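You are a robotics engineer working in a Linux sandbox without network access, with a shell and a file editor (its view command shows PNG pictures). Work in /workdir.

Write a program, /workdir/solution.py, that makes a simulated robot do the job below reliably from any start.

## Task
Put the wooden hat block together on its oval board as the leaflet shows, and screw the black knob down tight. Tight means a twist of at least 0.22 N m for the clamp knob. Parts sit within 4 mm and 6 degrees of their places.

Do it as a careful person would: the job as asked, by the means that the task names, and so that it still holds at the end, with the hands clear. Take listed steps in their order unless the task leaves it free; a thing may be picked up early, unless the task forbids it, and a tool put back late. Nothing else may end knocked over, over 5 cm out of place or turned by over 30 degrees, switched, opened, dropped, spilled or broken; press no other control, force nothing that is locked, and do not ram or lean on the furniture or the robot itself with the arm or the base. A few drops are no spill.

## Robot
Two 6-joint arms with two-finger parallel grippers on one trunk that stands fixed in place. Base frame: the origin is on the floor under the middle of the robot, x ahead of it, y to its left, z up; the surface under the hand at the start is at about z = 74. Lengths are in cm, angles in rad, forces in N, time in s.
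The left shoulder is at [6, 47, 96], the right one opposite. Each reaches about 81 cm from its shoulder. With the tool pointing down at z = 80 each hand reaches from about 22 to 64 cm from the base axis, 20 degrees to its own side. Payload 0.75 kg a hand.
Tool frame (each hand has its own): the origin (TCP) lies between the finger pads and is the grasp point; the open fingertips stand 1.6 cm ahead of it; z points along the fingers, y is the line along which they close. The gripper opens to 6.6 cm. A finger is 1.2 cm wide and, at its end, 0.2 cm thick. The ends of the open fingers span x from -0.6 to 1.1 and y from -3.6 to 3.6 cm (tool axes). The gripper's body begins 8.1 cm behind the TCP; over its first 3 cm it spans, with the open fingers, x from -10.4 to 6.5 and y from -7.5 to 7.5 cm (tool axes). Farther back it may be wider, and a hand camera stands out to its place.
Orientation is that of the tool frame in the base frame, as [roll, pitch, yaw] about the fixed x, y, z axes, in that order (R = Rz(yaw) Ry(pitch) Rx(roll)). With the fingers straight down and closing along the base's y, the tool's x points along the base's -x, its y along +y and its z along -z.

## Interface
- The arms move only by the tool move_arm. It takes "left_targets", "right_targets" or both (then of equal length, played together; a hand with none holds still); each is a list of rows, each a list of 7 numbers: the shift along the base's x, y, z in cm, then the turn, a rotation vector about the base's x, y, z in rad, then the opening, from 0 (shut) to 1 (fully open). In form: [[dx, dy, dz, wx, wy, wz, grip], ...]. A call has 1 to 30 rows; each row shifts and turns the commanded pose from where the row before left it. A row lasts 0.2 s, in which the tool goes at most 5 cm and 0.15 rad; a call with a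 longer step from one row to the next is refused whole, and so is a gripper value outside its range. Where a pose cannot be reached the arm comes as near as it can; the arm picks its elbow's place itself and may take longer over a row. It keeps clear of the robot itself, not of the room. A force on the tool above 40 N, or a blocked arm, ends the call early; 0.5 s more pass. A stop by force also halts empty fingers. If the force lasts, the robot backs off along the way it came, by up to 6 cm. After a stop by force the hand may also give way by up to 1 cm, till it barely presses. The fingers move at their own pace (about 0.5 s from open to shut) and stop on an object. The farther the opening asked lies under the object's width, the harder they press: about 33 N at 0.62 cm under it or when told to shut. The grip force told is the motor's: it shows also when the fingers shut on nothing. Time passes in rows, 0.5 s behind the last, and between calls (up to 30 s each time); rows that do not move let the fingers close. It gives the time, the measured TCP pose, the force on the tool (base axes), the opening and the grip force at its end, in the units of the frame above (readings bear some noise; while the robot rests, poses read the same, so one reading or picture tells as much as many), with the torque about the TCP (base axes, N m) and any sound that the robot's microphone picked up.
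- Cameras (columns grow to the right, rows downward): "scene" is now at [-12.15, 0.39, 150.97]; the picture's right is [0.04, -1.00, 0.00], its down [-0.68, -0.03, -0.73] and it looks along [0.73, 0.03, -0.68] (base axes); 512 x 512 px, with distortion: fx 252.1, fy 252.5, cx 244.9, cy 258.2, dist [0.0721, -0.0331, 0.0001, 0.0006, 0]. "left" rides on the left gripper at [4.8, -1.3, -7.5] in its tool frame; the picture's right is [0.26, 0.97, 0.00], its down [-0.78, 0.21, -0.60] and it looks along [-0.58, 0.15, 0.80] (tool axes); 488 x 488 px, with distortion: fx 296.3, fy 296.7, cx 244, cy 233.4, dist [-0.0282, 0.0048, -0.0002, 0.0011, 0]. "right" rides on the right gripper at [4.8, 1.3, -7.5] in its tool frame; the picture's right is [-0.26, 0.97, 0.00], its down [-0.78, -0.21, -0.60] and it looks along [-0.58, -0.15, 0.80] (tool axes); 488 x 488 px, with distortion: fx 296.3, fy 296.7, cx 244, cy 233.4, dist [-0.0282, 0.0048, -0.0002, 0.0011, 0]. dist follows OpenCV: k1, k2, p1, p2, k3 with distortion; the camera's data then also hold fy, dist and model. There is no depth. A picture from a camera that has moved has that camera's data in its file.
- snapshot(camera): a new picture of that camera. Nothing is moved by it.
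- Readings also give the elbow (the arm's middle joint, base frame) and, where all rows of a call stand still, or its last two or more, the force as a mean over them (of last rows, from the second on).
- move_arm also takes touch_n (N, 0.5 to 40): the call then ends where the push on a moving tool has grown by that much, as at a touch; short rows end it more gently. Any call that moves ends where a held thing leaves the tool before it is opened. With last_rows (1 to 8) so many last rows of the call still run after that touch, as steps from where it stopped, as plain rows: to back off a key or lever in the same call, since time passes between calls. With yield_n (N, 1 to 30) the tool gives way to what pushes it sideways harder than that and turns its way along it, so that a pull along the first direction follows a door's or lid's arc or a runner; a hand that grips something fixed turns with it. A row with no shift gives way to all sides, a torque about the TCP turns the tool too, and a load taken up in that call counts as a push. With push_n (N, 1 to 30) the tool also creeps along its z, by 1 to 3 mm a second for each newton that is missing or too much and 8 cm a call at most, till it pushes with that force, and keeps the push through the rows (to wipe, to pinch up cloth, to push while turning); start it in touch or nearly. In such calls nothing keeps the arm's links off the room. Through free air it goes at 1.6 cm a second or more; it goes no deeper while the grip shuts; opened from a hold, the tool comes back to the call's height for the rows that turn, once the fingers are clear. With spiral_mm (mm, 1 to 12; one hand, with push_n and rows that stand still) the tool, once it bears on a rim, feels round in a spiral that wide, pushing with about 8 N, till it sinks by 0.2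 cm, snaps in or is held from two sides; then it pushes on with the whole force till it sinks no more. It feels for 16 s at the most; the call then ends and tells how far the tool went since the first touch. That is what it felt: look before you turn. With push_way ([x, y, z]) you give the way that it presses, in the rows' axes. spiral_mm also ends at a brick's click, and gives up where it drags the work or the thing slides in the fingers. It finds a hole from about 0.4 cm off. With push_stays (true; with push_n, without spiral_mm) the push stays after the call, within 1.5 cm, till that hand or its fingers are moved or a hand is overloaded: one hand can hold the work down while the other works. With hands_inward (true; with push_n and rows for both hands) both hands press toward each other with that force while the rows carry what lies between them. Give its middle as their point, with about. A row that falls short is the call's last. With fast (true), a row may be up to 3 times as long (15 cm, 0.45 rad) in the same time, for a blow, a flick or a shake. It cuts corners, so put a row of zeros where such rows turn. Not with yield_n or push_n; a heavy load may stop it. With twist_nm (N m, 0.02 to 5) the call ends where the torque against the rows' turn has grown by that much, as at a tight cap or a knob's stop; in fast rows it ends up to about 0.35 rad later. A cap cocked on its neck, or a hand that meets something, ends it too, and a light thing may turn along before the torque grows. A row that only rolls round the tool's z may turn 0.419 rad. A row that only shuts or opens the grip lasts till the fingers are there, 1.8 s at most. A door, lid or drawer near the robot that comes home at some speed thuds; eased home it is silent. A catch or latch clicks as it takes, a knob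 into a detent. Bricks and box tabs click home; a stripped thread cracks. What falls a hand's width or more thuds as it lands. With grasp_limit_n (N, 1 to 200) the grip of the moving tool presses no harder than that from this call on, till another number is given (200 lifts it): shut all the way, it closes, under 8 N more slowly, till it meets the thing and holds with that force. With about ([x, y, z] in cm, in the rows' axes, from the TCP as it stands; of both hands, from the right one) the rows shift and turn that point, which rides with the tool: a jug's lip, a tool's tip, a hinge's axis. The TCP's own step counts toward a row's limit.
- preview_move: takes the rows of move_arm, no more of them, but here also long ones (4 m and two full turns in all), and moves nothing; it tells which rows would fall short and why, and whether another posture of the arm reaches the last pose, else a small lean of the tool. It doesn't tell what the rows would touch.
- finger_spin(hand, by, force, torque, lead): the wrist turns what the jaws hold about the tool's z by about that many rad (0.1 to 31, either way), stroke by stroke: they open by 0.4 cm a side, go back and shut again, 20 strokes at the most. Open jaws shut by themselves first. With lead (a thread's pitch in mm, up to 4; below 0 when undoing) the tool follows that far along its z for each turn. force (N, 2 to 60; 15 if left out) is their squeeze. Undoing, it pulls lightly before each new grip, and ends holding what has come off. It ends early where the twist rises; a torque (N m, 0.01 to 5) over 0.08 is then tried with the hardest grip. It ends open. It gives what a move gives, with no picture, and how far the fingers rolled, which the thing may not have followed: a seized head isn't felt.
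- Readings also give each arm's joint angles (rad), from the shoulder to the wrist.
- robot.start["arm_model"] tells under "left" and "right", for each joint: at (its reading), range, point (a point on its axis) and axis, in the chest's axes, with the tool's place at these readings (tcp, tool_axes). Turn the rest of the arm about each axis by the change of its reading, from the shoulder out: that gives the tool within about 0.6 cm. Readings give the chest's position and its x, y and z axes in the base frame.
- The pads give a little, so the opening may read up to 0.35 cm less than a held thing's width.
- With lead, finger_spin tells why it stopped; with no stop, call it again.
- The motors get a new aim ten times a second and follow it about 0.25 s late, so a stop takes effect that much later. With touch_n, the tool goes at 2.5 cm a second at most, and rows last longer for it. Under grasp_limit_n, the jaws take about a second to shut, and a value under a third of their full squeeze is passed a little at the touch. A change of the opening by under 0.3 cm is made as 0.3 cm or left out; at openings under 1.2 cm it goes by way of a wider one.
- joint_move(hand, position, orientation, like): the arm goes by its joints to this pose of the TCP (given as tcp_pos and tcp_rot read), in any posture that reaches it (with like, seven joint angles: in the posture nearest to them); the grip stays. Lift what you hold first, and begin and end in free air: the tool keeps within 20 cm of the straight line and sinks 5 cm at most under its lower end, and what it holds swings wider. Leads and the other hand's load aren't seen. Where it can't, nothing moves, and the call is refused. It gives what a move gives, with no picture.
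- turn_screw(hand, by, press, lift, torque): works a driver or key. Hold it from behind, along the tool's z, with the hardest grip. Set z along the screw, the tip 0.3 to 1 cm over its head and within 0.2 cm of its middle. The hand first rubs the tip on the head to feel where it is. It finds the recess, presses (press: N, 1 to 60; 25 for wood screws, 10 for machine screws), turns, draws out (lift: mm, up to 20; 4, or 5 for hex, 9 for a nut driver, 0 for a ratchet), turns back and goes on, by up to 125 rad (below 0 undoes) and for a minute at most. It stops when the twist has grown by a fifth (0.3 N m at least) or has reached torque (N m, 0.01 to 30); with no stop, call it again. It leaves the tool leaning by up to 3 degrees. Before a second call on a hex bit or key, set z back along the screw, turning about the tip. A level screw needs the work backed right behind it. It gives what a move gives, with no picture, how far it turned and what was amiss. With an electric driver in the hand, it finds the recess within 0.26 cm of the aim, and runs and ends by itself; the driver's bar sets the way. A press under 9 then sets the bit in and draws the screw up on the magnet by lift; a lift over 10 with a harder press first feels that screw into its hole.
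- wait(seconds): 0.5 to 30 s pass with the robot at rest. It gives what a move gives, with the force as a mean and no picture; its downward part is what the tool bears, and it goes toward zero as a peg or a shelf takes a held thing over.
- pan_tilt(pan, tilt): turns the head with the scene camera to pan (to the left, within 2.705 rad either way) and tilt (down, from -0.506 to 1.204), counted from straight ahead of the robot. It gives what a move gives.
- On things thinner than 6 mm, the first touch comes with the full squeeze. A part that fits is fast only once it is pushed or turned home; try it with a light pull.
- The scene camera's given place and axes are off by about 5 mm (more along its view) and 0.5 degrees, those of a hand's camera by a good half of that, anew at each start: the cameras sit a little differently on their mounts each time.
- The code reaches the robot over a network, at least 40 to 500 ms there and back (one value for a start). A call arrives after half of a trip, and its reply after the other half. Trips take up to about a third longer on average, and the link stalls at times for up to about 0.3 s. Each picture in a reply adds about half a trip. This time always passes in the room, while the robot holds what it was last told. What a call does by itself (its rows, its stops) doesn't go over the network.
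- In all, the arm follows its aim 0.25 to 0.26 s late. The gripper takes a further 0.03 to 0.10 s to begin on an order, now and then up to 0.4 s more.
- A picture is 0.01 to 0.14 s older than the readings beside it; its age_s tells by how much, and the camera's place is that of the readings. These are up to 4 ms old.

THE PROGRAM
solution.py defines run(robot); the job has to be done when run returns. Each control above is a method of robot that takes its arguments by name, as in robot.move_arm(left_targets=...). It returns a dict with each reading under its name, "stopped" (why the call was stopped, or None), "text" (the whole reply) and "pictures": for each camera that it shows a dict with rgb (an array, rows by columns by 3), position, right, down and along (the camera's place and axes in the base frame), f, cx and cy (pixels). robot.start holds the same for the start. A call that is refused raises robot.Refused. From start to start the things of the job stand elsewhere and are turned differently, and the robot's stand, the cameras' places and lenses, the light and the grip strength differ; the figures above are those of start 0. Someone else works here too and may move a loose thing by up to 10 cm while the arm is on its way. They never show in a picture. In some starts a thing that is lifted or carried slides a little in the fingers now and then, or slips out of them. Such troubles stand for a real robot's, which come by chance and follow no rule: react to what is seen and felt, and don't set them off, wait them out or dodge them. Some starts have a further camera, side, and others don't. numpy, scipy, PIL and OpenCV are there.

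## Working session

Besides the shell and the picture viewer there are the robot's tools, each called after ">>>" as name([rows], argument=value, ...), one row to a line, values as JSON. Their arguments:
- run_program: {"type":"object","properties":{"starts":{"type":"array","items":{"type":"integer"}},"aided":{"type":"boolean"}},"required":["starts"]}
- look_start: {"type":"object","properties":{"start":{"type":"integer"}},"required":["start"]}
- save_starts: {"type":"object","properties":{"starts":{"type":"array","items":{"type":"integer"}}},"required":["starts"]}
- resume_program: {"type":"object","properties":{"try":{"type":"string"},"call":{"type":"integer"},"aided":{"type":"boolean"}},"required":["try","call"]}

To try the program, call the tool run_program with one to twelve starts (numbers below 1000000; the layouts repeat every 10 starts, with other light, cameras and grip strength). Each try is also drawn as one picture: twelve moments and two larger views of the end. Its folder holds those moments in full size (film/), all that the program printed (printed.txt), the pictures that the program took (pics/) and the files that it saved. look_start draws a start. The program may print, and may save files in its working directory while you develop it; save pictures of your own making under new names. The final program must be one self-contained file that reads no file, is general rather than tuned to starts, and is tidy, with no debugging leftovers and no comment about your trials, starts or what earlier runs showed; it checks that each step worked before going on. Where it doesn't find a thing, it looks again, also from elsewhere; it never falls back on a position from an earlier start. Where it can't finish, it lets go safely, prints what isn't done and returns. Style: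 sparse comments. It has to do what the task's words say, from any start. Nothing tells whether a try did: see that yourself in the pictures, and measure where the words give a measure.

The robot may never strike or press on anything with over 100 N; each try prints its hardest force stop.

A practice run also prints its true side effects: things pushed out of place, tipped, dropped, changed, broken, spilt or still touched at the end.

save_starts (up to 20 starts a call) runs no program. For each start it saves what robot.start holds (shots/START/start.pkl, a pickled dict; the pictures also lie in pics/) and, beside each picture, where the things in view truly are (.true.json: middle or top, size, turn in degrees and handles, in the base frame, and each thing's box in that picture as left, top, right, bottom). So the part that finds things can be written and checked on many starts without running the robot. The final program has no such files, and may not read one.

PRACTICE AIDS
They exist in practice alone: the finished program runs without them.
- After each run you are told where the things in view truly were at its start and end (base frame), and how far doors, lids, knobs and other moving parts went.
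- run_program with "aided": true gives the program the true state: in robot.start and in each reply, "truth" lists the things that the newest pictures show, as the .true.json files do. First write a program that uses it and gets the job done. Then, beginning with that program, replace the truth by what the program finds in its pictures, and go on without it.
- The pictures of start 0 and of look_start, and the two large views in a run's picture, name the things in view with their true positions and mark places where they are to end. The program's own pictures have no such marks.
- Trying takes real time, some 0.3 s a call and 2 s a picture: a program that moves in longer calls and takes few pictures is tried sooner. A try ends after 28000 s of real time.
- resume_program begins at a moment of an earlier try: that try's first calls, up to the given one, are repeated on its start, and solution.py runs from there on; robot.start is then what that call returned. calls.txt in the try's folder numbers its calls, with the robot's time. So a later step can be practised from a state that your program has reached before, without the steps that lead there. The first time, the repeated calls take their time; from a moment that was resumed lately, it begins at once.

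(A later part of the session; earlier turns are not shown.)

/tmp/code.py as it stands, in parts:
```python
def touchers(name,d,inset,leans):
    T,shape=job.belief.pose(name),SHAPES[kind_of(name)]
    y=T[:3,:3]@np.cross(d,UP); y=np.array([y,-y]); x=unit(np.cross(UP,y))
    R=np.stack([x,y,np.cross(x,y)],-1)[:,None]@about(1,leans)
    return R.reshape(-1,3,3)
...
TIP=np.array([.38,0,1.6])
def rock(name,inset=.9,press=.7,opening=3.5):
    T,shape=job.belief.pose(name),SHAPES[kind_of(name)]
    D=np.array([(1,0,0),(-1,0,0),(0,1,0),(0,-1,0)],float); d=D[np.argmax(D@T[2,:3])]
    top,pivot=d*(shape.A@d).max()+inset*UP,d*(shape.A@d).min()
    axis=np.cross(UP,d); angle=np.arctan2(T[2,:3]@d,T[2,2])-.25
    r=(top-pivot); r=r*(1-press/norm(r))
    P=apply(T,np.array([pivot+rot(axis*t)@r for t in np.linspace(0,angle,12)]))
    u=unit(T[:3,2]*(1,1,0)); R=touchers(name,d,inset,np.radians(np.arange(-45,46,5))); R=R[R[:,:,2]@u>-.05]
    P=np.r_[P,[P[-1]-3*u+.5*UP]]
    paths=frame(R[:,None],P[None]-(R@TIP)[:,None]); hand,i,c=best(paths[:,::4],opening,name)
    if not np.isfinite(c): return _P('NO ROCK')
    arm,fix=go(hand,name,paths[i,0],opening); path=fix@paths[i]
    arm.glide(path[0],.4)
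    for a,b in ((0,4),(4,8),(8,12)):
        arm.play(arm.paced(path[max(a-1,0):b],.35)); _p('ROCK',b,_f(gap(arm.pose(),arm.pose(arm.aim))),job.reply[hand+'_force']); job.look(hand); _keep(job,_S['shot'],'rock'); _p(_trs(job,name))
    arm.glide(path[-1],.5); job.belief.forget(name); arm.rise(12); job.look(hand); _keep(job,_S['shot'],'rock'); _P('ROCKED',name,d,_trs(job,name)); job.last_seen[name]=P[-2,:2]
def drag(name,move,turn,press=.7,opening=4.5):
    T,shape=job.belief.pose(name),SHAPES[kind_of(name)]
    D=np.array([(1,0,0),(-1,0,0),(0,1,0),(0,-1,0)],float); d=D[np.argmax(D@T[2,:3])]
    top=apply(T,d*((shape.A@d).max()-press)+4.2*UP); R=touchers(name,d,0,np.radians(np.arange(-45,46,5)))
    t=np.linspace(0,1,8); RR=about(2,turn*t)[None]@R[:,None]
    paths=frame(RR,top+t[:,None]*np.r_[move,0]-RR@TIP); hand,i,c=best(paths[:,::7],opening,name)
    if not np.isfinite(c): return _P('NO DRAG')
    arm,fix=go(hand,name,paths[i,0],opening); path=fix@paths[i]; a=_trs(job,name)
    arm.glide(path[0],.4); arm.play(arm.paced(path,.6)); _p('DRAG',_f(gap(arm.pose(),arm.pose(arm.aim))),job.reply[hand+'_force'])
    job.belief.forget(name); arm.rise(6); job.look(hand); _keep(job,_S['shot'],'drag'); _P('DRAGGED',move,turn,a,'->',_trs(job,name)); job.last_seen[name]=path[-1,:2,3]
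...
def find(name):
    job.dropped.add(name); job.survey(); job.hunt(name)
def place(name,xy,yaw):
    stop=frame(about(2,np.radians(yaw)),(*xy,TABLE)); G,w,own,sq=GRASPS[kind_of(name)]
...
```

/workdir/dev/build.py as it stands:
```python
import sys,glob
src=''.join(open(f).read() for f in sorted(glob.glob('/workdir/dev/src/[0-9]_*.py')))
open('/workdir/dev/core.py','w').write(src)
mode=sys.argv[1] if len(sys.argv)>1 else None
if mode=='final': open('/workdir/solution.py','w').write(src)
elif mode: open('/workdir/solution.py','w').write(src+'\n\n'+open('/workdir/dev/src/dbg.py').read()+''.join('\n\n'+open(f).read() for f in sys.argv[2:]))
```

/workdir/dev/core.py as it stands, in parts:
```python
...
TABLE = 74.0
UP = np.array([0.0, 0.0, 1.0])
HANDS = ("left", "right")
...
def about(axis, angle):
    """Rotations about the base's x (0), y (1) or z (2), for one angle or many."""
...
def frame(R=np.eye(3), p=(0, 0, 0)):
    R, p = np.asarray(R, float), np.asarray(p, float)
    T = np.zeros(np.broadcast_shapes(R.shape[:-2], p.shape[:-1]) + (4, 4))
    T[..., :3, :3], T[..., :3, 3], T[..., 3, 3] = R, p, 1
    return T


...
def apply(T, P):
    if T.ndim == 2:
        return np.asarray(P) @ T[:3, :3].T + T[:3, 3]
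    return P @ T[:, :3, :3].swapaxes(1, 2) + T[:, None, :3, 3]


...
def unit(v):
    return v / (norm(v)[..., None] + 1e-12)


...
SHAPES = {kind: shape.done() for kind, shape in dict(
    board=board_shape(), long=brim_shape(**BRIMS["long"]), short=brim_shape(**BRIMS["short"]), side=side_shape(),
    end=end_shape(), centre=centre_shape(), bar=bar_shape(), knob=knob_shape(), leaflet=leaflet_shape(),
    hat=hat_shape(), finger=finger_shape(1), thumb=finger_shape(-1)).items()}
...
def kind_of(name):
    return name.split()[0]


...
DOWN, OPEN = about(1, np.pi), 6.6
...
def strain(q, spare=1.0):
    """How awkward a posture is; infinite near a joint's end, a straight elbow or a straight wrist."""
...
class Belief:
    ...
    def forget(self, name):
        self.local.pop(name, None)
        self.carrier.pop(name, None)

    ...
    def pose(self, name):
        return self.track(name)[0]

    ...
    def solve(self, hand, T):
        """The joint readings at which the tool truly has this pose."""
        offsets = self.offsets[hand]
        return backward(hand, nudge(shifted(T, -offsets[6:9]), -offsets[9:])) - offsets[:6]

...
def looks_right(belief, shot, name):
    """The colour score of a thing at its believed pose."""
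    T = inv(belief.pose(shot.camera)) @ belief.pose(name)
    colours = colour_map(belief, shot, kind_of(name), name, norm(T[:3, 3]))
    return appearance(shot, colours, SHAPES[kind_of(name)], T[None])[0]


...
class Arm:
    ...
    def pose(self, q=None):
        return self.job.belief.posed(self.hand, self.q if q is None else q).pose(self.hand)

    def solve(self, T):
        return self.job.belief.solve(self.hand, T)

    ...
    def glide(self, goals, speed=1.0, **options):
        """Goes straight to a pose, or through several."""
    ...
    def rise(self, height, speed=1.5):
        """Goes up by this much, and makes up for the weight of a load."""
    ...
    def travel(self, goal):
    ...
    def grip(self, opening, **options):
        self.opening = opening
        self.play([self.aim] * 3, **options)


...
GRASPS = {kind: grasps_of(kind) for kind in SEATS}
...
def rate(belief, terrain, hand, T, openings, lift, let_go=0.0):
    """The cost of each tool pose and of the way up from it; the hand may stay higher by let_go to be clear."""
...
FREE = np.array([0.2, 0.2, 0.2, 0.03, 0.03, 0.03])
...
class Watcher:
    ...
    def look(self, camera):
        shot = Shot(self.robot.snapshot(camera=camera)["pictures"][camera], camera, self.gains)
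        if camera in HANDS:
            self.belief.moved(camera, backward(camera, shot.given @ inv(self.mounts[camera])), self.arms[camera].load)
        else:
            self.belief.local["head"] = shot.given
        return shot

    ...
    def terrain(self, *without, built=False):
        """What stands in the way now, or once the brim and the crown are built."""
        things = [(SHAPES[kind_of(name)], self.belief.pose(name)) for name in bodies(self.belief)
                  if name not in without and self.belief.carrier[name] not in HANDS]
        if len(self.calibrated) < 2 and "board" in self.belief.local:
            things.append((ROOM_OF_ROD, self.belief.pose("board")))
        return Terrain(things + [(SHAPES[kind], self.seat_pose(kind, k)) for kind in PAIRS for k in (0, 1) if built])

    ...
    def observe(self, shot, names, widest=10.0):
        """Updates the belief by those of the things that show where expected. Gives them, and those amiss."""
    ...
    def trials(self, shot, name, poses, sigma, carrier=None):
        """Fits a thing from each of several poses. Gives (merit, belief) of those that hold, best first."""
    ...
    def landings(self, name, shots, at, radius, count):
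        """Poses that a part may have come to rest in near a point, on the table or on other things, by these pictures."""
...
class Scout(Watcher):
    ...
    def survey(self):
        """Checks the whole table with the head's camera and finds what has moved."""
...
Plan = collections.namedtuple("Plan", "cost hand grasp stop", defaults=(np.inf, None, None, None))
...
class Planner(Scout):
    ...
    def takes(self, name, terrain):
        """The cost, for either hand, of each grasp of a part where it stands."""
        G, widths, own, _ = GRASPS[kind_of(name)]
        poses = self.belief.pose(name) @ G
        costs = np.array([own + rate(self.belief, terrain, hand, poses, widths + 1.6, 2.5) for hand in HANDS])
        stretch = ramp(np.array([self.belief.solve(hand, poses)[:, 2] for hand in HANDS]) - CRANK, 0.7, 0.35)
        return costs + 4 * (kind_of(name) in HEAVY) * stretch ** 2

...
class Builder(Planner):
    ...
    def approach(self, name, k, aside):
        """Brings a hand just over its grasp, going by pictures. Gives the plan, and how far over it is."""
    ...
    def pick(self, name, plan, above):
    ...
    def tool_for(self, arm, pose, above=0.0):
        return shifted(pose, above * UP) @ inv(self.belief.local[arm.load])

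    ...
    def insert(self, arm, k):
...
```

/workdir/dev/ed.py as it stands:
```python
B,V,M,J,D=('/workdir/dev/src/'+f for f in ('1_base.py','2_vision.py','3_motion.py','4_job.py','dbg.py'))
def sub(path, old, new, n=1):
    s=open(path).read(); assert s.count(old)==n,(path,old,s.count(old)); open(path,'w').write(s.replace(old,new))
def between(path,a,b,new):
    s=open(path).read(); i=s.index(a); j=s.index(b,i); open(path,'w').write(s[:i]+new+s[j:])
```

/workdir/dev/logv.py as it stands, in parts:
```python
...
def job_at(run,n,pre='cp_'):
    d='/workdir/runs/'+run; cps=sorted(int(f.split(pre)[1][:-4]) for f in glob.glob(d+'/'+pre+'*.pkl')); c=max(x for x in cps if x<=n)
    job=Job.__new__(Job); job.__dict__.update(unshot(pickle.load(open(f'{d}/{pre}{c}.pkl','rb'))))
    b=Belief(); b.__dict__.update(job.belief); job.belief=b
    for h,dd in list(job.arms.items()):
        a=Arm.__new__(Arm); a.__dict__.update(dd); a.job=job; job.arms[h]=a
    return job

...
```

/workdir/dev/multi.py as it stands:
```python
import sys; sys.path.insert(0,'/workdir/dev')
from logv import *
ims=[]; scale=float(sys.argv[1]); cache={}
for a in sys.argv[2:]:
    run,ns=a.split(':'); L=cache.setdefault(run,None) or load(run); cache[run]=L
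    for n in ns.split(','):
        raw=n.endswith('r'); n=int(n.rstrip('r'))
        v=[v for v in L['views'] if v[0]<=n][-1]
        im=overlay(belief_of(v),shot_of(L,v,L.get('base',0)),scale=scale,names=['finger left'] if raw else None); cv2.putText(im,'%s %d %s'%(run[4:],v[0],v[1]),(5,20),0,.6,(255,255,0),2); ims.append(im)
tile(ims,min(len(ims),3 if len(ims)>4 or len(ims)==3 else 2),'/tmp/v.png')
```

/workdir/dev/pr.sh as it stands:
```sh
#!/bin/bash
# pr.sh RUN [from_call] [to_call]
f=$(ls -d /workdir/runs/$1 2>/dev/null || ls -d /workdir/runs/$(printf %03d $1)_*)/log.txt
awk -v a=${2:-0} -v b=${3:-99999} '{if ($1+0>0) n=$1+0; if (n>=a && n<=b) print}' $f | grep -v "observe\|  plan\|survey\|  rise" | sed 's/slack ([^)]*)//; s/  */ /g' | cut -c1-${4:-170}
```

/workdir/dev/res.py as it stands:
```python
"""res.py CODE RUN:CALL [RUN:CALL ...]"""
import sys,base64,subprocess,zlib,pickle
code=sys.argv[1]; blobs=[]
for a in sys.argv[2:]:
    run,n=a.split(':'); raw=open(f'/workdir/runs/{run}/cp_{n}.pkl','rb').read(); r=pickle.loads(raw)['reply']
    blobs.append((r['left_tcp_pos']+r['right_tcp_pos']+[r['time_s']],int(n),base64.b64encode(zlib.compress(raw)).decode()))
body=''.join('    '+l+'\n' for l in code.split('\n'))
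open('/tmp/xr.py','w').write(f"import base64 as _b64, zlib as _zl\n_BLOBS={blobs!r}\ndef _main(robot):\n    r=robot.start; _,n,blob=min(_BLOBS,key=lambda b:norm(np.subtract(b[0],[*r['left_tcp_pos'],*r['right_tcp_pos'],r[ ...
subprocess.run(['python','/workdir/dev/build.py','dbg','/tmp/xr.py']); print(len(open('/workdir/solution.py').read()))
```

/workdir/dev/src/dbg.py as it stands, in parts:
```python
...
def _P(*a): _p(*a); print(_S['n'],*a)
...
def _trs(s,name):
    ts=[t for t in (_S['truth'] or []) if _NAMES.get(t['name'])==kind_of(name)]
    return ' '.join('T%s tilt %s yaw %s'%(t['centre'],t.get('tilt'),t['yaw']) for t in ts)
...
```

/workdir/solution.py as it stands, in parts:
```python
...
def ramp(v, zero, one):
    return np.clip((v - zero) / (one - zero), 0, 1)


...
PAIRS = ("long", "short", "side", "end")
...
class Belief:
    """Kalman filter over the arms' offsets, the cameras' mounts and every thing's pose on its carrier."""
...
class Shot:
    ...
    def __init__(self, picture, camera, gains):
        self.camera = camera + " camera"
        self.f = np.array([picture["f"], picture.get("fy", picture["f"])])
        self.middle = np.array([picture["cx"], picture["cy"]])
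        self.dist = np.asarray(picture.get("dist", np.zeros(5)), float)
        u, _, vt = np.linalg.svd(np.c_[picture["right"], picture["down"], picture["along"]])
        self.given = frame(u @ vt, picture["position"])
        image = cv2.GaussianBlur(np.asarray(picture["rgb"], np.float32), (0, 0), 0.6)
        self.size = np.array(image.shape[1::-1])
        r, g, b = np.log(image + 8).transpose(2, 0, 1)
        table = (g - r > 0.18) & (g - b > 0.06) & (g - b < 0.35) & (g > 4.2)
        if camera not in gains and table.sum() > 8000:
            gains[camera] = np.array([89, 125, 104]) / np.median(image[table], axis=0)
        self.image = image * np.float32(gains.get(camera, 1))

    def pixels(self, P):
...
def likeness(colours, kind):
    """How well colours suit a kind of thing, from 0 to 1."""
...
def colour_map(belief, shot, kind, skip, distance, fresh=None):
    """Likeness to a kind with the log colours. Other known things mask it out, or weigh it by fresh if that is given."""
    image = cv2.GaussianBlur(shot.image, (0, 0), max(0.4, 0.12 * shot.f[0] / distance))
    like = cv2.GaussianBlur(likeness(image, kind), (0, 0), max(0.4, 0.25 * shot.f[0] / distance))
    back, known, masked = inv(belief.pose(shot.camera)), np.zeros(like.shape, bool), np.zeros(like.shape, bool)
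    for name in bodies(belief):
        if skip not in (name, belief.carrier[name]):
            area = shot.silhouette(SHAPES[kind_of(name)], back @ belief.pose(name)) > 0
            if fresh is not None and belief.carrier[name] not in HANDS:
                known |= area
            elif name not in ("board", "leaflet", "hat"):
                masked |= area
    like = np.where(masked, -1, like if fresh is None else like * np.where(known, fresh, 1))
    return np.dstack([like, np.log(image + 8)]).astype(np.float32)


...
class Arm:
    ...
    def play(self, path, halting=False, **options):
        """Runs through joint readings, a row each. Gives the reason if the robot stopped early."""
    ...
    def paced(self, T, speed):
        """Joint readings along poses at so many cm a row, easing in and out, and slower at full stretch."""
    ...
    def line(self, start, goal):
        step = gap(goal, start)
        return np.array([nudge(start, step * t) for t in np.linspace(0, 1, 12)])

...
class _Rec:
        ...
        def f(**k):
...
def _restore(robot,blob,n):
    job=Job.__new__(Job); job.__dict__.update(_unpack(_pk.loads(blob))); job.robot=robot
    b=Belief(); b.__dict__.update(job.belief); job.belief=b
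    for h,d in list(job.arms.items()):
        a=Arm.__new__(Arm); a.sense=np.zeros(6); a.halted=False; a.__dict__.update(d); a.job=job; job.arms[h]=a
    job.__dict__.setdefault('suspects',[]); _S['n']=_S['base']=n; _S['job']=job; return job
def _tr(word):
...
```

```bash
cd /workdir/dev; ./pr.sh 039_start22 226 310 200 | grep -v "grip\|CHECK" | cut -c1-170 | awk '/settle/{s=$0; next} {print}' | head -50; python multi.py 1.0 039_start22:174,237,263,265,288,298
```

```text
 226 480.0 KNOCKED T[46.3, -45.7, 76.4] tilt 90 yaw -90.0
 228 482.8 HUNT centre 1
 230 486.8 SPOT centre 1 True core [ 46.8 -45.3 76.5] tilt 90 yaw 90 T[46.3, -45.7, 76.4] tilt 90 yaw -90.0
 230 486.8 BEST 0.0004884341551884533 right [-0. 0.007 -1. ]
 234 495.6 glide (0.29 -0.08 0.74 | -0.1 -0.9 0.4) F [-1.3, -0.4, 21.5]
 235 498.8 DRAG (0.69 0.14 0.77 | 0.1 -1.5 -0.3) [7.0, 1.8, 3.8]
 236 500.8 glide (-0.23 -0.25 -0.20 | 0.1 0.3 0.1) F [0.0, 0.1, -4.5]
 237 500.8 DRAGGED (-3, -3) 0.3 T[46.3, -45.7, 76.4] tilt 90 yaw -90.0 -> T[43.8, -48.4, 76.4] tilt 90 yaw -78.0
 239 503.9 HUNT centre 1
 241 507.5 SPOT centre 1 False core [ 44.3 -48.5 76.5] tilt 88 yaw -165 T[43.8, -48.4, 76.4] tilt 90 yaw -78.0
 243 513.1 GAUGE centre 1 False T(-1.18 -54.91 -1.80 | tilt 90 yaw -81) centre1:0.22/123
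 243 513.1 GAUGE centre 1 False T(1.18 54.91 -1.80 | tilt 90 yaw -81) centre1:0.21/124
 246 521.8 GAUGE centre 1 False T(-1.18 -54.91 -1.80 | tilt 90 yaw -81) centre1:0.15/127
 246 521.8 GAUGE centre 1 False T(1.18 54.91 -1.80 | tilt 90 yaw -81) centre1:0.16/127
 249 528.2 SPOT centre 1 False T[43.8, -48.4, 76.4] tilt 90 yaw -78.0
 251 531.8 SPOT centre 1 False T[43.8, -48.4, 76.4] tilt 90 yaw -78.0
 253 535.6 SPOT centre 1 True core [ 44.3 -47.8 76.6] tilt 90 yaw 102 T[43.8, -48.4, 76.4] tilt 90 yaw -78.0
 253 535.6 BEST 0.14713135980546252 right [ 0.002 -0.012 -1. ]
 258 547.9 glide (0.23 0.07 0.70 | 0.0 -0.7 0.1) F [-5.7, -0.2, 22.4]
 259 549.7 ROCK 4 (0.43 0.15 0.57 | -0.1 -0.8 0.2) [4.1, 0.7, 3.3]
 260 549.7 T[43.2, -48.5, 77.1] tilt 75 yaw -78.0
 261 551.8 ROCK 8 (0.18 -0.04 0.23 | 0.0 -0.4 -0.2) [6.1, -0.6, -2.8]
 262 551.8 T[43.6, -48.4, 76.4] tilt 90 yaw -79.0
 263 553.9 ROCK 12 (0.03 0.00 -0.01 | -0.1 -0.1 -0.4) [2.0, 0.9, 2.9]
 264 553.9 T[43.6, -48.4, 76.4] tilt 90 yaw -79.0
 265 556.5 glide (0.28 -0.20 0.22 | -0.1 -0.5 -0.1) F [5.2, -0.9, -2.5]
 266 559.3 glide (-0.36 -0.13 0.09 | 0.2 -0.1 -0.4) F [0.2, -1.1, -4.4]
 267 559.3 ROCKED centre 1 [0. 1. 0.] T[43.6, -48.4, 76.4] tilt 90 yaw -79.0
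 269 561.7 HUNT centre 1
 271 565.2 SPOT centre 1 False core [ 45.1 -48.4 76.5] tilt 88 yaw 15 T[43.6, -48.4, 76.4] tilt 90 yaw -79.0
 273 570.8 GAUGE centre 1 False T(-1.38 -54.90 -1.80 | tilt 90 yaw -82) centre1:0.12/115
 273 570.8 GAUGE centre 1 False T(1.38 54.90 -1.80 | tilt 90 yaw -82) centre1:0.11/115
 276 579.2 GAUGE centre 1 False T(-1.38 -54.90 -1.80 | tilt 90 yaw -82) centre1:0.18/125
 276 579.2 GAUGE centre 1 False T(1.38 54.90 -1.80 | tilt 90 yaw -82) centre1:0.18/125
 279 585.3 SPOT centre 1 True core [ 44. -47.9 76.7] tilt 91 yaw 101 T[43.6, -48.4, 76.4] tilt 90 yaw -79.0
 279 585.3 BEST 0.10812430398433724 right [ 0.003 -0.013 -1. ]
 283 594.1 glide (0.21 0.00 0.67 | -0.0 -0.4 -0.3) F [-4.3, -1.1, 21.8]
 284 595.9 ROCK 4 (0.40 0.08 0.51 | -0.0 -0.8 -0.1) [6.2, 0.1, 0.9]
 285 595.9 T[43.0, -48.6, 77.1] tilt 74 yaw -79.0
 286 598.2 ROCK 8 (0.13 -0.05 0.25 | -0.1 -0.4 -0.3) [6.6, 0.1, -3.4]
 287 598.2 T[43.5, -48.5, 76.4] tilt 90 yaw -78.0
 288 600.6 ROCK 12 (0.16 -0.12 0.15 | 0.2 -0.2 -0.3) [1.4, 0.5, 3.1]
 289 600.6 T[43.5, -48.5, 76.4] tilt 90 yaw -78.0
 290 603.1 glide (0.28 -0.16 0.25 | 0.2 -0.5 -0.2) F [5.6, -0.3, -3.4]
 291 605.9 glide (-0.20 -0.06 0.17 | 0.2 -0.0 -0.0) F [0.5, 0.1, -5.3]
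 292 605.9 ROCKED centre 1 [0. 1. 0.] T[43.5, -48.5, 76.4] tilt 90 yaw -78.0
 294 608.4 HUNT centre 1
 296 612.0 SPOT centre 1 False core [ 44.9 -48.3 76.5] tilt 88 yaw 15 T[43.5, -48.5, 76.4] tilt 90 yaw -78.0
 298 617.8 GAUGE centre 1 False T(-1.48 -55.00 -1.80 | tilt 90 yaw -81) centre1:0.08/124
 298 617.8 GAUGE centre 1 False T(1.48 55.00 -1.80 | tilt 90 yaw -81) centre1:0.10/124
```

View /tmp/v.png

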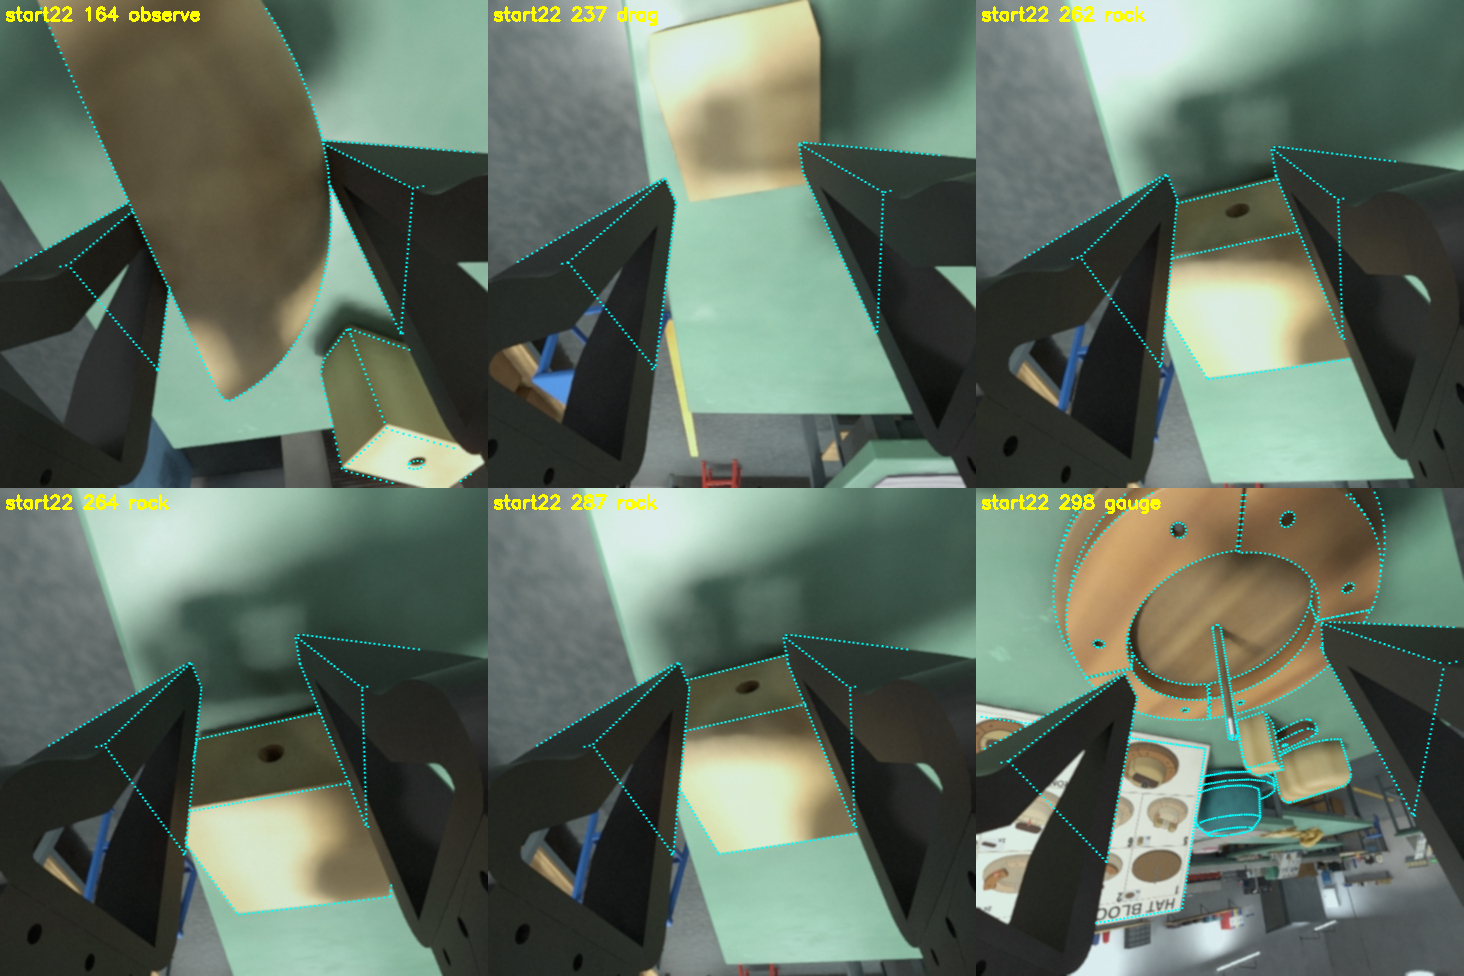

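```bash
cd /workdir/dev; python - <<'E'
s=open('/tmp/code.py').read()
s=s[:s.index('job.survey()\nname=')]
s=s.replace("def rock(name,inset=.9,press=.7,opening=3.5):","def rock(name,inset=.9,press=.7,opening=3.5,e=UP):")
s=s.replace("top,pivot=d*(shape.A@d).max()+inset*UP,d*(shape.A@d).min()","foot=shape.core+e*((shape.A-shape.core)@e).min(); top,pivot=foot+d*(shape.A@d).max()+inset*e,foot+d*(shape.A@d).min()")
s=s.replace("axis=np.cross(UP,d); angle=np.arctan2(T[2,:3]@d,T[2,2])-.25","axis=np.cross(e,d); angle=np.arctan2(T[2,:3]@d,T[2,:3]@e)-.25")
s=s.replace("u=unit(T[:3,2]*(1,1,0)); R=touchers(name,d,inset,","u=unit(T[:3,:3]@e*(1,1,0)); R=touchers(name,axis,inset,").replace("R=touchers(name,d,0,","R=touchers(name,np.cross(d,UP),0,").replace("y=T[:3,:3]@np.cross(d,UP); y=np.array","y=T[:3,:3]@d; y=np.array")
s+='''def lay(name,xy,yaw,sign):
    R=about(2,np.radians(yaw))@about(0,sign*1.0); stop=frame(R,(*xy,TABLE+.3-(SHAPES[kind_of(name)].A@R[2]).min())); up=frame(about(2,np.radians(yaw)),(*xy,TABLE+3))
    G,w,own,sq=GRASPS[kind_of(name)]
    def plan(*a):
        t=job.terrain(name); c=job.takes(name,t)+np.array([rate(job.belief,t,h,up@G,OPEN,3)+strain(job.belief.solve(h,stop@G))+strain(job.belief.solve(h,stop@G@frame(p=(0,0,-5)))) for h in HANDS]); s,i=np.unravel_index(c.argmin(),c.shape); return Plan(c[s,i],HANDS[s],i,stop)
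    job.plan=plan; p,above=job.approach(name,0,False); arm=job.pick(name,p,above); del job.plan
    arm.travel(job.tool_for(arm,up)); arm.glide([job.tool_for(arm,stop,1.5),job.tool_for(arm,stop)],1.0)
    arm.load=None; job.belief.forget(name); arm.grip(OPEN); arm.glide(arm.pose()@frame(p=(0,0,-5)),.7); arm.rise(10); job.last_seen[name]=apply(stop,5*UP)[:2]
    job.look(arm.hand); _P('LAID',_trs(job,name))
job.survey()
name='centre 1'
lay(name,(40,-45),90,1); find(name)
for inset in (.9,1.3):
    T=job.belief.pose(name)
    if name in job.dropped and abs(T[2,1])>.9: rock(name,inset,e=np.array([-1.,0,0])*np.sign(T[1,0])); find(name)
if name in job.dropped: rock(name,1.2,opening=2.6); find(name)
name='side 2'
for yaw,sign in ((60,-1),(-120,1)):
    lay(name,(40,-24),yaw,sign); find(name)
    if name in job.dropped: drag(name,(3,0),.5); find(name)
    if name in job.dropped: drag(name,(-3,-2),0); find(name)
    for inset,press in ((.9,.7),(1.2,1.0),(.6,.5)):
        if name in job.dropped: rock(name,inset,press); find(name)
    if name in job.dropped: break
'''
open('/tmp/code.py','w').write(s)
E
cat > /tmp/t5.py <<'E'
import sys; sys.path.insert(0,'/workdir/dev')
from logv import *
run=sys.argv[1]
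for n in map(int,sys.argv[2:]):
    job=job_at(run,n,'sp_'); shot,name,at=job.args
    job.observe(shot,['board',*job.seated])
    c=job.landings(name,[job.scene,shot],at,16,30)
    res=job.trials(shot,name,c,FREE*4)
    print(n,len(c),[(round(m,2),round(float(looks_right(b,shot,name)),2),b.pose(name)[:3,2].round(1)) for m,b in res[:5]])
    print('   ',[(T[:3,2].round(1).tolist()) for T in c[:8]])
E
python /tmp/t5.py 039_start22 230 241 249 253 271 296; python multi.py 1.0 039_start22:230,241,249,253,271,296
```

```text
230 30 [(np.float64(1.62), 0.62, array([1., 0., 0.])), (np.float64(1.62), 0.62, array([ 1., -0.,  0.])), (np.float64(1.62), 0.62, array([1., 0., 0.])), (np.float64(1.52), 0.61, array([1. , 0. , 0.1])), (np.float64(1.41), 0.62, array([-1.,  0., -0.]))]
    [[-1.0, 0.0, 0.0], [1.0, -0.0, 0.0], [0.0, 1.0, 0.0], [-0.0, -1.0, 0.0], [0.0, 0.3, 1.0], [-1.0, 0.3, 0.0], [-1.0, -0.0, 0.1], [0.3, 1.0, 0.0]]
241 30 []
    [[-0.3, 1.0, 0.0], [0.3, -1.0, 0.0], [-1.0, -0.3, 0.0], [1.0, 0.3, 0.0], [0.0, 1.0, 0.0], [-1.0, -0.3, 0.1], [1.0, -0.0, 0.0], [1.0, 0.3, 0.1]]
249 30 []
    [[1.0, 0.3, 0.0], [-0.3, 1.0, 0.0], [-1.0, -0.3, 0.0], [0.3, -1.0, 0.0], [-0.0, -1.0, 0.0], [-1.0, 0.0, 0.0], [-1.0, -0.3, 0.1], [-0.1, 0.3, 1.0]]
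253 30 [(np.float64(1.58), 0.58, array([ 1. ,  0.2, -0. ])), (np.float64(1.57), 0.58, array([ 1. ,  0.2, -0. ])), (np.float64(1.53), 0.6, array([-1. , -0.3, -0.1])), (np.float64(1.42), 0.6, array([-0.2,  1. , -0. ])), (np.float64(1.41), 0.61, array([-0.2,  1. , -0. ]))]
    [[0.3, -1.0, 0.0], [-1.0, -0.3, 0.0], [1.0, 0.3, 0.0], [-0.3, 1.0, 0.0], [0.0, -1.0, 0.1], [0.3, -1.0, 0.1], [1.0, -0.0, 0.0], [-1.0, 0.0, 0.0]]
271 30 [(np.float64(1.51), 0.51, array([1. , 0.2, 0. ])), (np.float64(1.51), 0.51, array([1. , 0.2, 0. ])), (np.float64(1.4), 0.5, array([1. , 0.2, 0.1])), (np.float64(1.26), 0.46, array([-1. , -0.2, -0.2])), (np.float64(1.19), 0.51, array([-1. , -0.2, -0.1]))]
    [[-1.0, -0.3, 0.0], [-0.3, 1.0, 0.0], [0.3, -1.0, 0.0], [1.0, 0.3, 0.0], [1.0, 0.3, 0.1], [1.0, -0.0, 0.0], [-1.0, 0.0, 0.0], [-0.0, -1.0, 0.0]]
296 30 [(np.float64(1.18), 0.51, array([1. , 0.2, 0.1]))]
    [[-1.0, -0.3, 0.0], [-0.3, 1.0, 0.0], [0.3, -1.0, 0.0], [1.0, 0.3, 0.0], [-1.0, 0.0, 0.0], [1.0, 0.3, 0.1], [-0.0, -1.0, 0.0], [-1.0, -0.0, 0.1]]
```

View /tmp/v.png

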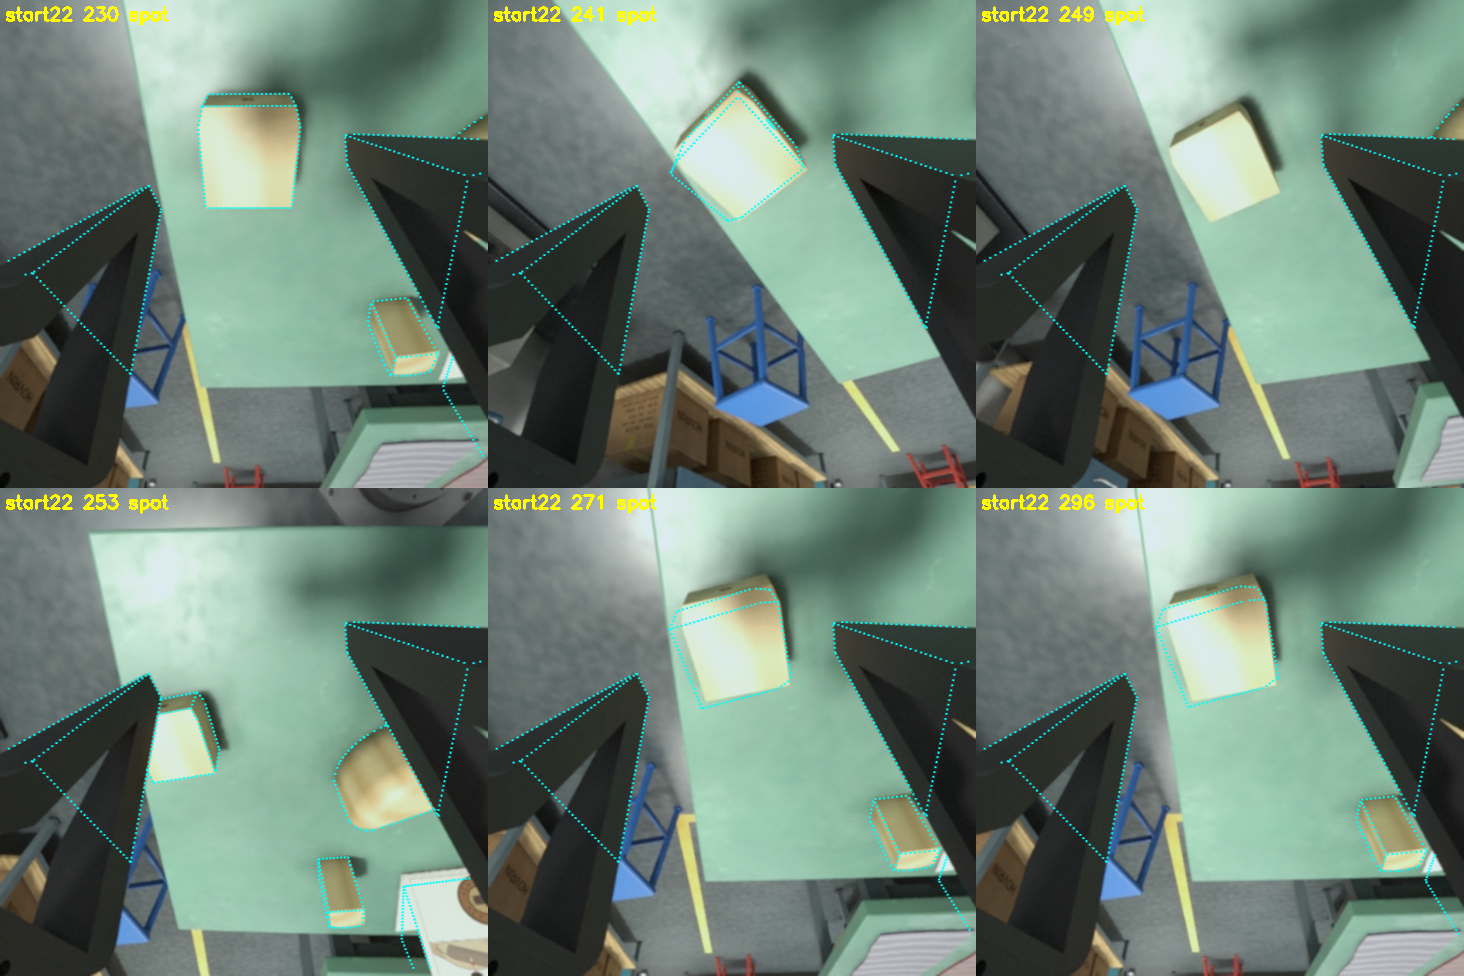

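```bash
cd /workdir/dev; python - <<'E'
from ed import *
sub(V,"""        self.image = image * np.float32(gains.get(camera, 1))
""","""        self.gain = np.float32(gains.get(camera, np.ones(3)))
        self.image = image * self.gain
""")
sub(V,"""    like = cv2.GaussianBlur(likeness(image, kind), (0, 0), max(0.4, 0.25 * shot.f[0] / distance))
""","""    glare = 0.85 * (kind in (*PAIRS, "centre")) * ramp(image[..., 0] / shot.gain[0], 236, 250)
    like = cv2.GaussianBlur(np.maximum(likeness(image, kind), glare), (0, 0), max(0.4, 0.25 * shot.f[0] / distance))
""")
sub('/workdir/dev/logv.py',"    b=Belief(); b.__dict__.update(job.belief); job.belief=b\n","    b=Belief(); b.__dict__.update(job.belief); job.belief=b\n    for s in (job.scene,job.scene_before,*getattr(job,'args',())[:1]): s is None or s.__dict__.setdefault('gain',job.gains.get(s.camera.split()[0],np.ones(3)))\n")
sub(D,"    job.__dict__.setdefault('suspects',[]);","    for s in (job.scene,job.scene_before): s is None or s.__dict__.setdefault('gain',job.gains['scene'])\n    job.__dict__.setdefault('suspects',[]);")
E
python build.py; python /tmp/t5.py 039_start22 230 241 249 253 271 296 | grep -v "^  " | sed 's/np.float64//g; s/array//g' | cut -c1-170; python res.py "$(cat /tmp/code.py)" 036_start22:141; python -c "import ast;ast.parse(open('/workdir/solution.py').read())"
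```

```text
230 30 [((1.85), 0.85, ([ 1., -0.,  0.])), ((1.85), 0.85, ([1., 0., 0.])), ((1.85), 0.85, ([1., 0., 0.])), ((1.78), 0.87, ([1. , 0. , 0.1])), ((1.66), 0.85, ([-1.,  0., -
241 30 [((1.74), 0.76, ([1. , 0.2, 0. ])), ((1.54), 0.73, ([1. , 0.2, 0. ])), ((1.53), 0.76, ([-1. , -0.2, -0. ])), ((1.47), 0.73, ([-1. , -0.2, -0.1])), ((1.38), 0.65, (
249 30 [((1.72), 0.73, ([1. , 0.2, 0. ])), ((1.7), 0.73, ([1. , 0.2, 0. ])), ((1.7), 0.73, ([1. , 0.2, 0. ])), ((1.55), 0.73, ([-1. , -0.2, -0. ])), ((1.53), 0.73, ([-1. 
253 30 [((1.68), 0.68, ([ 1. ,  0.2, -0. ])), ((1.68), 0.69, ([ 1. ,  0.2, -0. ])), ((1.64), 0.71, ([-1. , -0.3, -0.1])), ((1.62), 0.71, ([-1. , -0.2, -0.1])), ((1.52), 0
271 30 [((1.81), 0.81, ([1. , 0.2, 0. ])), ((1.81), 0.81, ([1. , 0.2, 0. ])), ((1.69), 0.78, ([1. , 0.2, 0.1])), ((1.6), 0.8, ([-1. , -0.2, -0.2])), ((1.51), 0.83, ([-1. 
296 30 [((1.79), 0.79, ([1. , 0.2, 0. ])), ((1.79), 0.79, ([1. , 0.2, 0. ])), ((1.75), 0.76, ([1. , 0.2, 0. ])), ((1.57), 0.77, ([-1. , -0.2, -0.2])), ((1.56), 0.78, ([-1
502198
```

>>> resume_program(try="036_start22", call=141, aided=true)

```text
start 22: the program ran to its end; ended at 330 s after 20 calls; force stops 0; side effects: none; picture: runs/040_start22/film.png
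truly, at the start (base frame, cm): block board middle [42.1, 6.5, 80.8], turned -177.0 degrees; long brim piece middle [30.0, 37.1, 75.1], turned -87.0 degrees; long brim piece middle [30.7, -24.6, 75.1], turned -87.0 degrees; short brim piece middle [41.6, 31.4, 75.1], turned 173.0 degrees; short brim piece middle [41.8, -21.8, 75.1], turned 176.0 degrees; crown side piece middle [57.0, 46.8, 78.6], turned 2.0 degrees; crown side piece middle [51.7, -27.1, 78.6], turned 94.0 degrees; crown end piece middle [54.1, 27.5, 78.2], turned -19.0 degrees; crown end piece middle [70.7, -25.9, 78.2], turned 12.0 degrees; centre block middle [45.2, -44.8, 78.2], turned -38.0 degrees; dark crease bar middle [54.3, 36.6, 75.0], turned 5.0 degrees; clamp knob middle [35.4, 53.5, 75.0], turned 75.0 degrees
truly, at the end (base frame, cm): block board middle [42.1, 6.5, 80.8], turned -177.0 degrees; long brim piece middle [41.5, 15.3, 76.9], turned -176.0 degrees; long brim piece middle [42.6, -2.2, 76.9], turned 4.0 degrees; short brim piece middle [52.8, 7.2, 76.9], turned 3.0 degrees; short brim piece middle [31.5, 6.0, 76.9], turned -176.0 degrees; crown side piece middle [57.0, 46.8, 78.6], turned 2.0 degrees; crown side piece middle [51.7, -27.1, 78.6], turned 94.0 degrees; crown end piece middle [54.1, 27.5, 78.2], turned -19.0 degrees; crown end piece middle [70.7, -25.9, 78.2], turned 12.0 degrees; centre block middle [42.7, -45.6, 76.4], turned -100.0 degrees; dark crease bar middle [54.3, 36.6, 75.0], turned 5.0 degrees; clamp knob middle [35.4, 53.5, 75.0], turned 75.0 degrees
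Traceback (most recent call last):
  File "solution.py", line 2262, in run
    try: _main(_Rec(robot))
  File "solution.py", line 2337, in _main
    lay(name,(40,-45),90,1); find(name)
  File "solution.py", line 2333, in lay
    arm.load=None; job.belief.forget(name); arm.grip(OPEN); arm.glide(arm.pose()@frame(p=(0,0,-5)),.7); arm.rise(10); job.last_seen[name]=apply(stop,5*UP)[:2]
  File "solution.py", line 975, in rise
    if not self.glide(goal, speed):
  File "solution.py", line 956, in glide
    raise Trouble(f"the {self.hand} arm does not reach")
<run_path>.Trouble: the right arm does not reach

161 END t 330 real 38 cpu 2
```

```bash
cd /workdir/dev; python - <<'E'
s=open('/tmp/code.py').read()
s=s.replace("arm.load=None; job.belief.forget(name); arm.grip(OPEN); arm.glide(arm.pose()@frame(p=(0,0,-5)),.7); arm.rise(10);","home=job.tool_for(arm,up,9); arm.load=None; job.belief.forget(name); arm.grip(OPEN); away=arm.pose()@frame(p=(0,0,-5)); arm.glide(away,.7); arm.play(arm.paced(arm.line(away,home),1.5));")
s=s.replace("lay(name,(40,-45),90,1)","lay(name,(38,-44),90,1)").replace("job.survey()\nname='centre 1'","job.survey()\nname='centre 1'\nimport traceback")
open('/tmp/code.py','w').write(s)
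E
python res.py "$(cat /tmp/code.py)" 036_start22:141; python -c "import ast;ast.parse(open('/workdir/solution.py').read())"
```

```text
502291
```

>>> resume_program(try="036_start22", call=141, aided=true)

```text
start 22: the program ran to its end; ended at 601 s after 149 calls; force stops 1, the hardest at 40 N; side effects: none; picture: runs/041_start22/film.png
truly, at the start (base frame, cm): block board middle [42.1, 6.5, 80.8], turned -177.0 degrees; long brim piece middle [30.0, 37.1, 75.1], turned -87.0 degrees; long brim piece middle [30.7, -24.6, 75.1], turned -87.0 degrees; short brim piece middle [41.6, 31.4, 75.1], turned 173.0 degrees; short brim piece middle [41.8, -21.8, 75.1], turned 176.0 degrees; crown side piece middle [57.0, 46.8, 78.6], turned 2.0 degrees; crown side piece middle [51.7, -27.1, 78.6], turned 94.0 degrees; crown end piece middle [54.1, 27.5, 78.2], turned -19.0 degrees; crown end piece middle [70.7, -25.9, 78.2], turned 12.0 degrees; centre block middle [45.2, -44.8, 78.2], turned -38.0 degrees; dark crease bar middle [54.3, 36.6, 75.0], turned 5.0 degrees; clamp knob middle [35.4, 53.5, 75.0], turned 75.0 degrees
truly, at the end (base frame, cm): block board middle [42.1, 6.5, 80.8], turned -177.0 degrees; long brim piece middle [41.5, 15.3, 76.9], turned -176.0 degrees; long brim piece middle [42.6, -2.2, 76.9], turned 4.0 degrees; short brim piece middle [52.8, 7.2, 76.9], turned 3.0 degrees; short brim piece middle [31.5, 6.0, 76.9], turned -176.0 degrees; crown side piece middle [57.0, 46.8, 78.6], turned 2.0 degrees; crown side piece middle [51.1, -24.5, 76.6], turned 114.0 degrees; crown end piece middle [54.1, 27.5, 78.2], turned -19.0 degrees; crown end piece middle [70.7, -25.9, 78.2], turned 12.0 degrees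; centre block middle [47.5, -42.7, 76.4], turned -98.0 degrees; dark crease bar middle [54.3, 36.6, 75.0], turned 5.0 degrees; clamp knob middle [35.4, 53.5, 75.0], turned 75.0 degrees
162 LAID T[40.1, -44.3, 76.4] tilt 90 yaw -101.0
164 HUNT centre 1
180 ROCKED centre 1 [0. 1. 0.] T[47.7, -42.7, 76.4] tilt 90 yaw -98.0
182 HUNT centre 1
184 NO ROCK
186 HUNT centre 1
201 ROCKED centre 1 [0. 1. 0.] T[47.5, -42.7, 76.4] tilt 90 yaw -98.0
203 HUNT centre 1
222 LAID T[57.0, 46.8, 78.6] tilt 0 yaw 2.0 T[36.2, -22.1, 76.6] tilt 90 yaw 60.0
224 HUNT side 2
234 DRAGGED (3, 0) 0.5 T[57.0, 46.8, 78.6] tilt 0 yaw 2.0 T[36.2, -22.1, 76.6] tilt 90 yaw 60.0 -> T[57.0, 46.8, 78.6] tilt 0 yaw 2.0 T[39.6, -21.9, 76.6] tilt 90 yaw 70.0
236 HUNT side 2
246 DRAGGED (-3, -2) 0 T[57.0, 46.8, 78.6] tilt 0 yaw 2.0 T[39.6, -21.9, 76.6] tilt 90 yaw 70.0 -> T[57.0, 46.8, 78.6] tilt 0 yaw 2.0 T[37.7, -23.2, 76.6] tilt 90 yaw 72.0
248 HUNT side 2
263 ROCKED side 2 [ 0. -1.  0.] T[57.0, 46.8, 78.6] tilt 0 yaw 2.0 T[43.7, -24.2, 76.6] tilt 90 yaw 89.0
266 HUNT side 2
282 ROCKED side 2 [ 0. -1.  0.] T[57.0, 46.8, 78.6] tilt 0 yaw 2.0 T[51.1, -24.5, 76.6] tilt 90 yaw 114.0
284 HUNT side 2
286 NO ROCK
288 HUNT side 2
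290 END t 600 real 306 cpu 41
```

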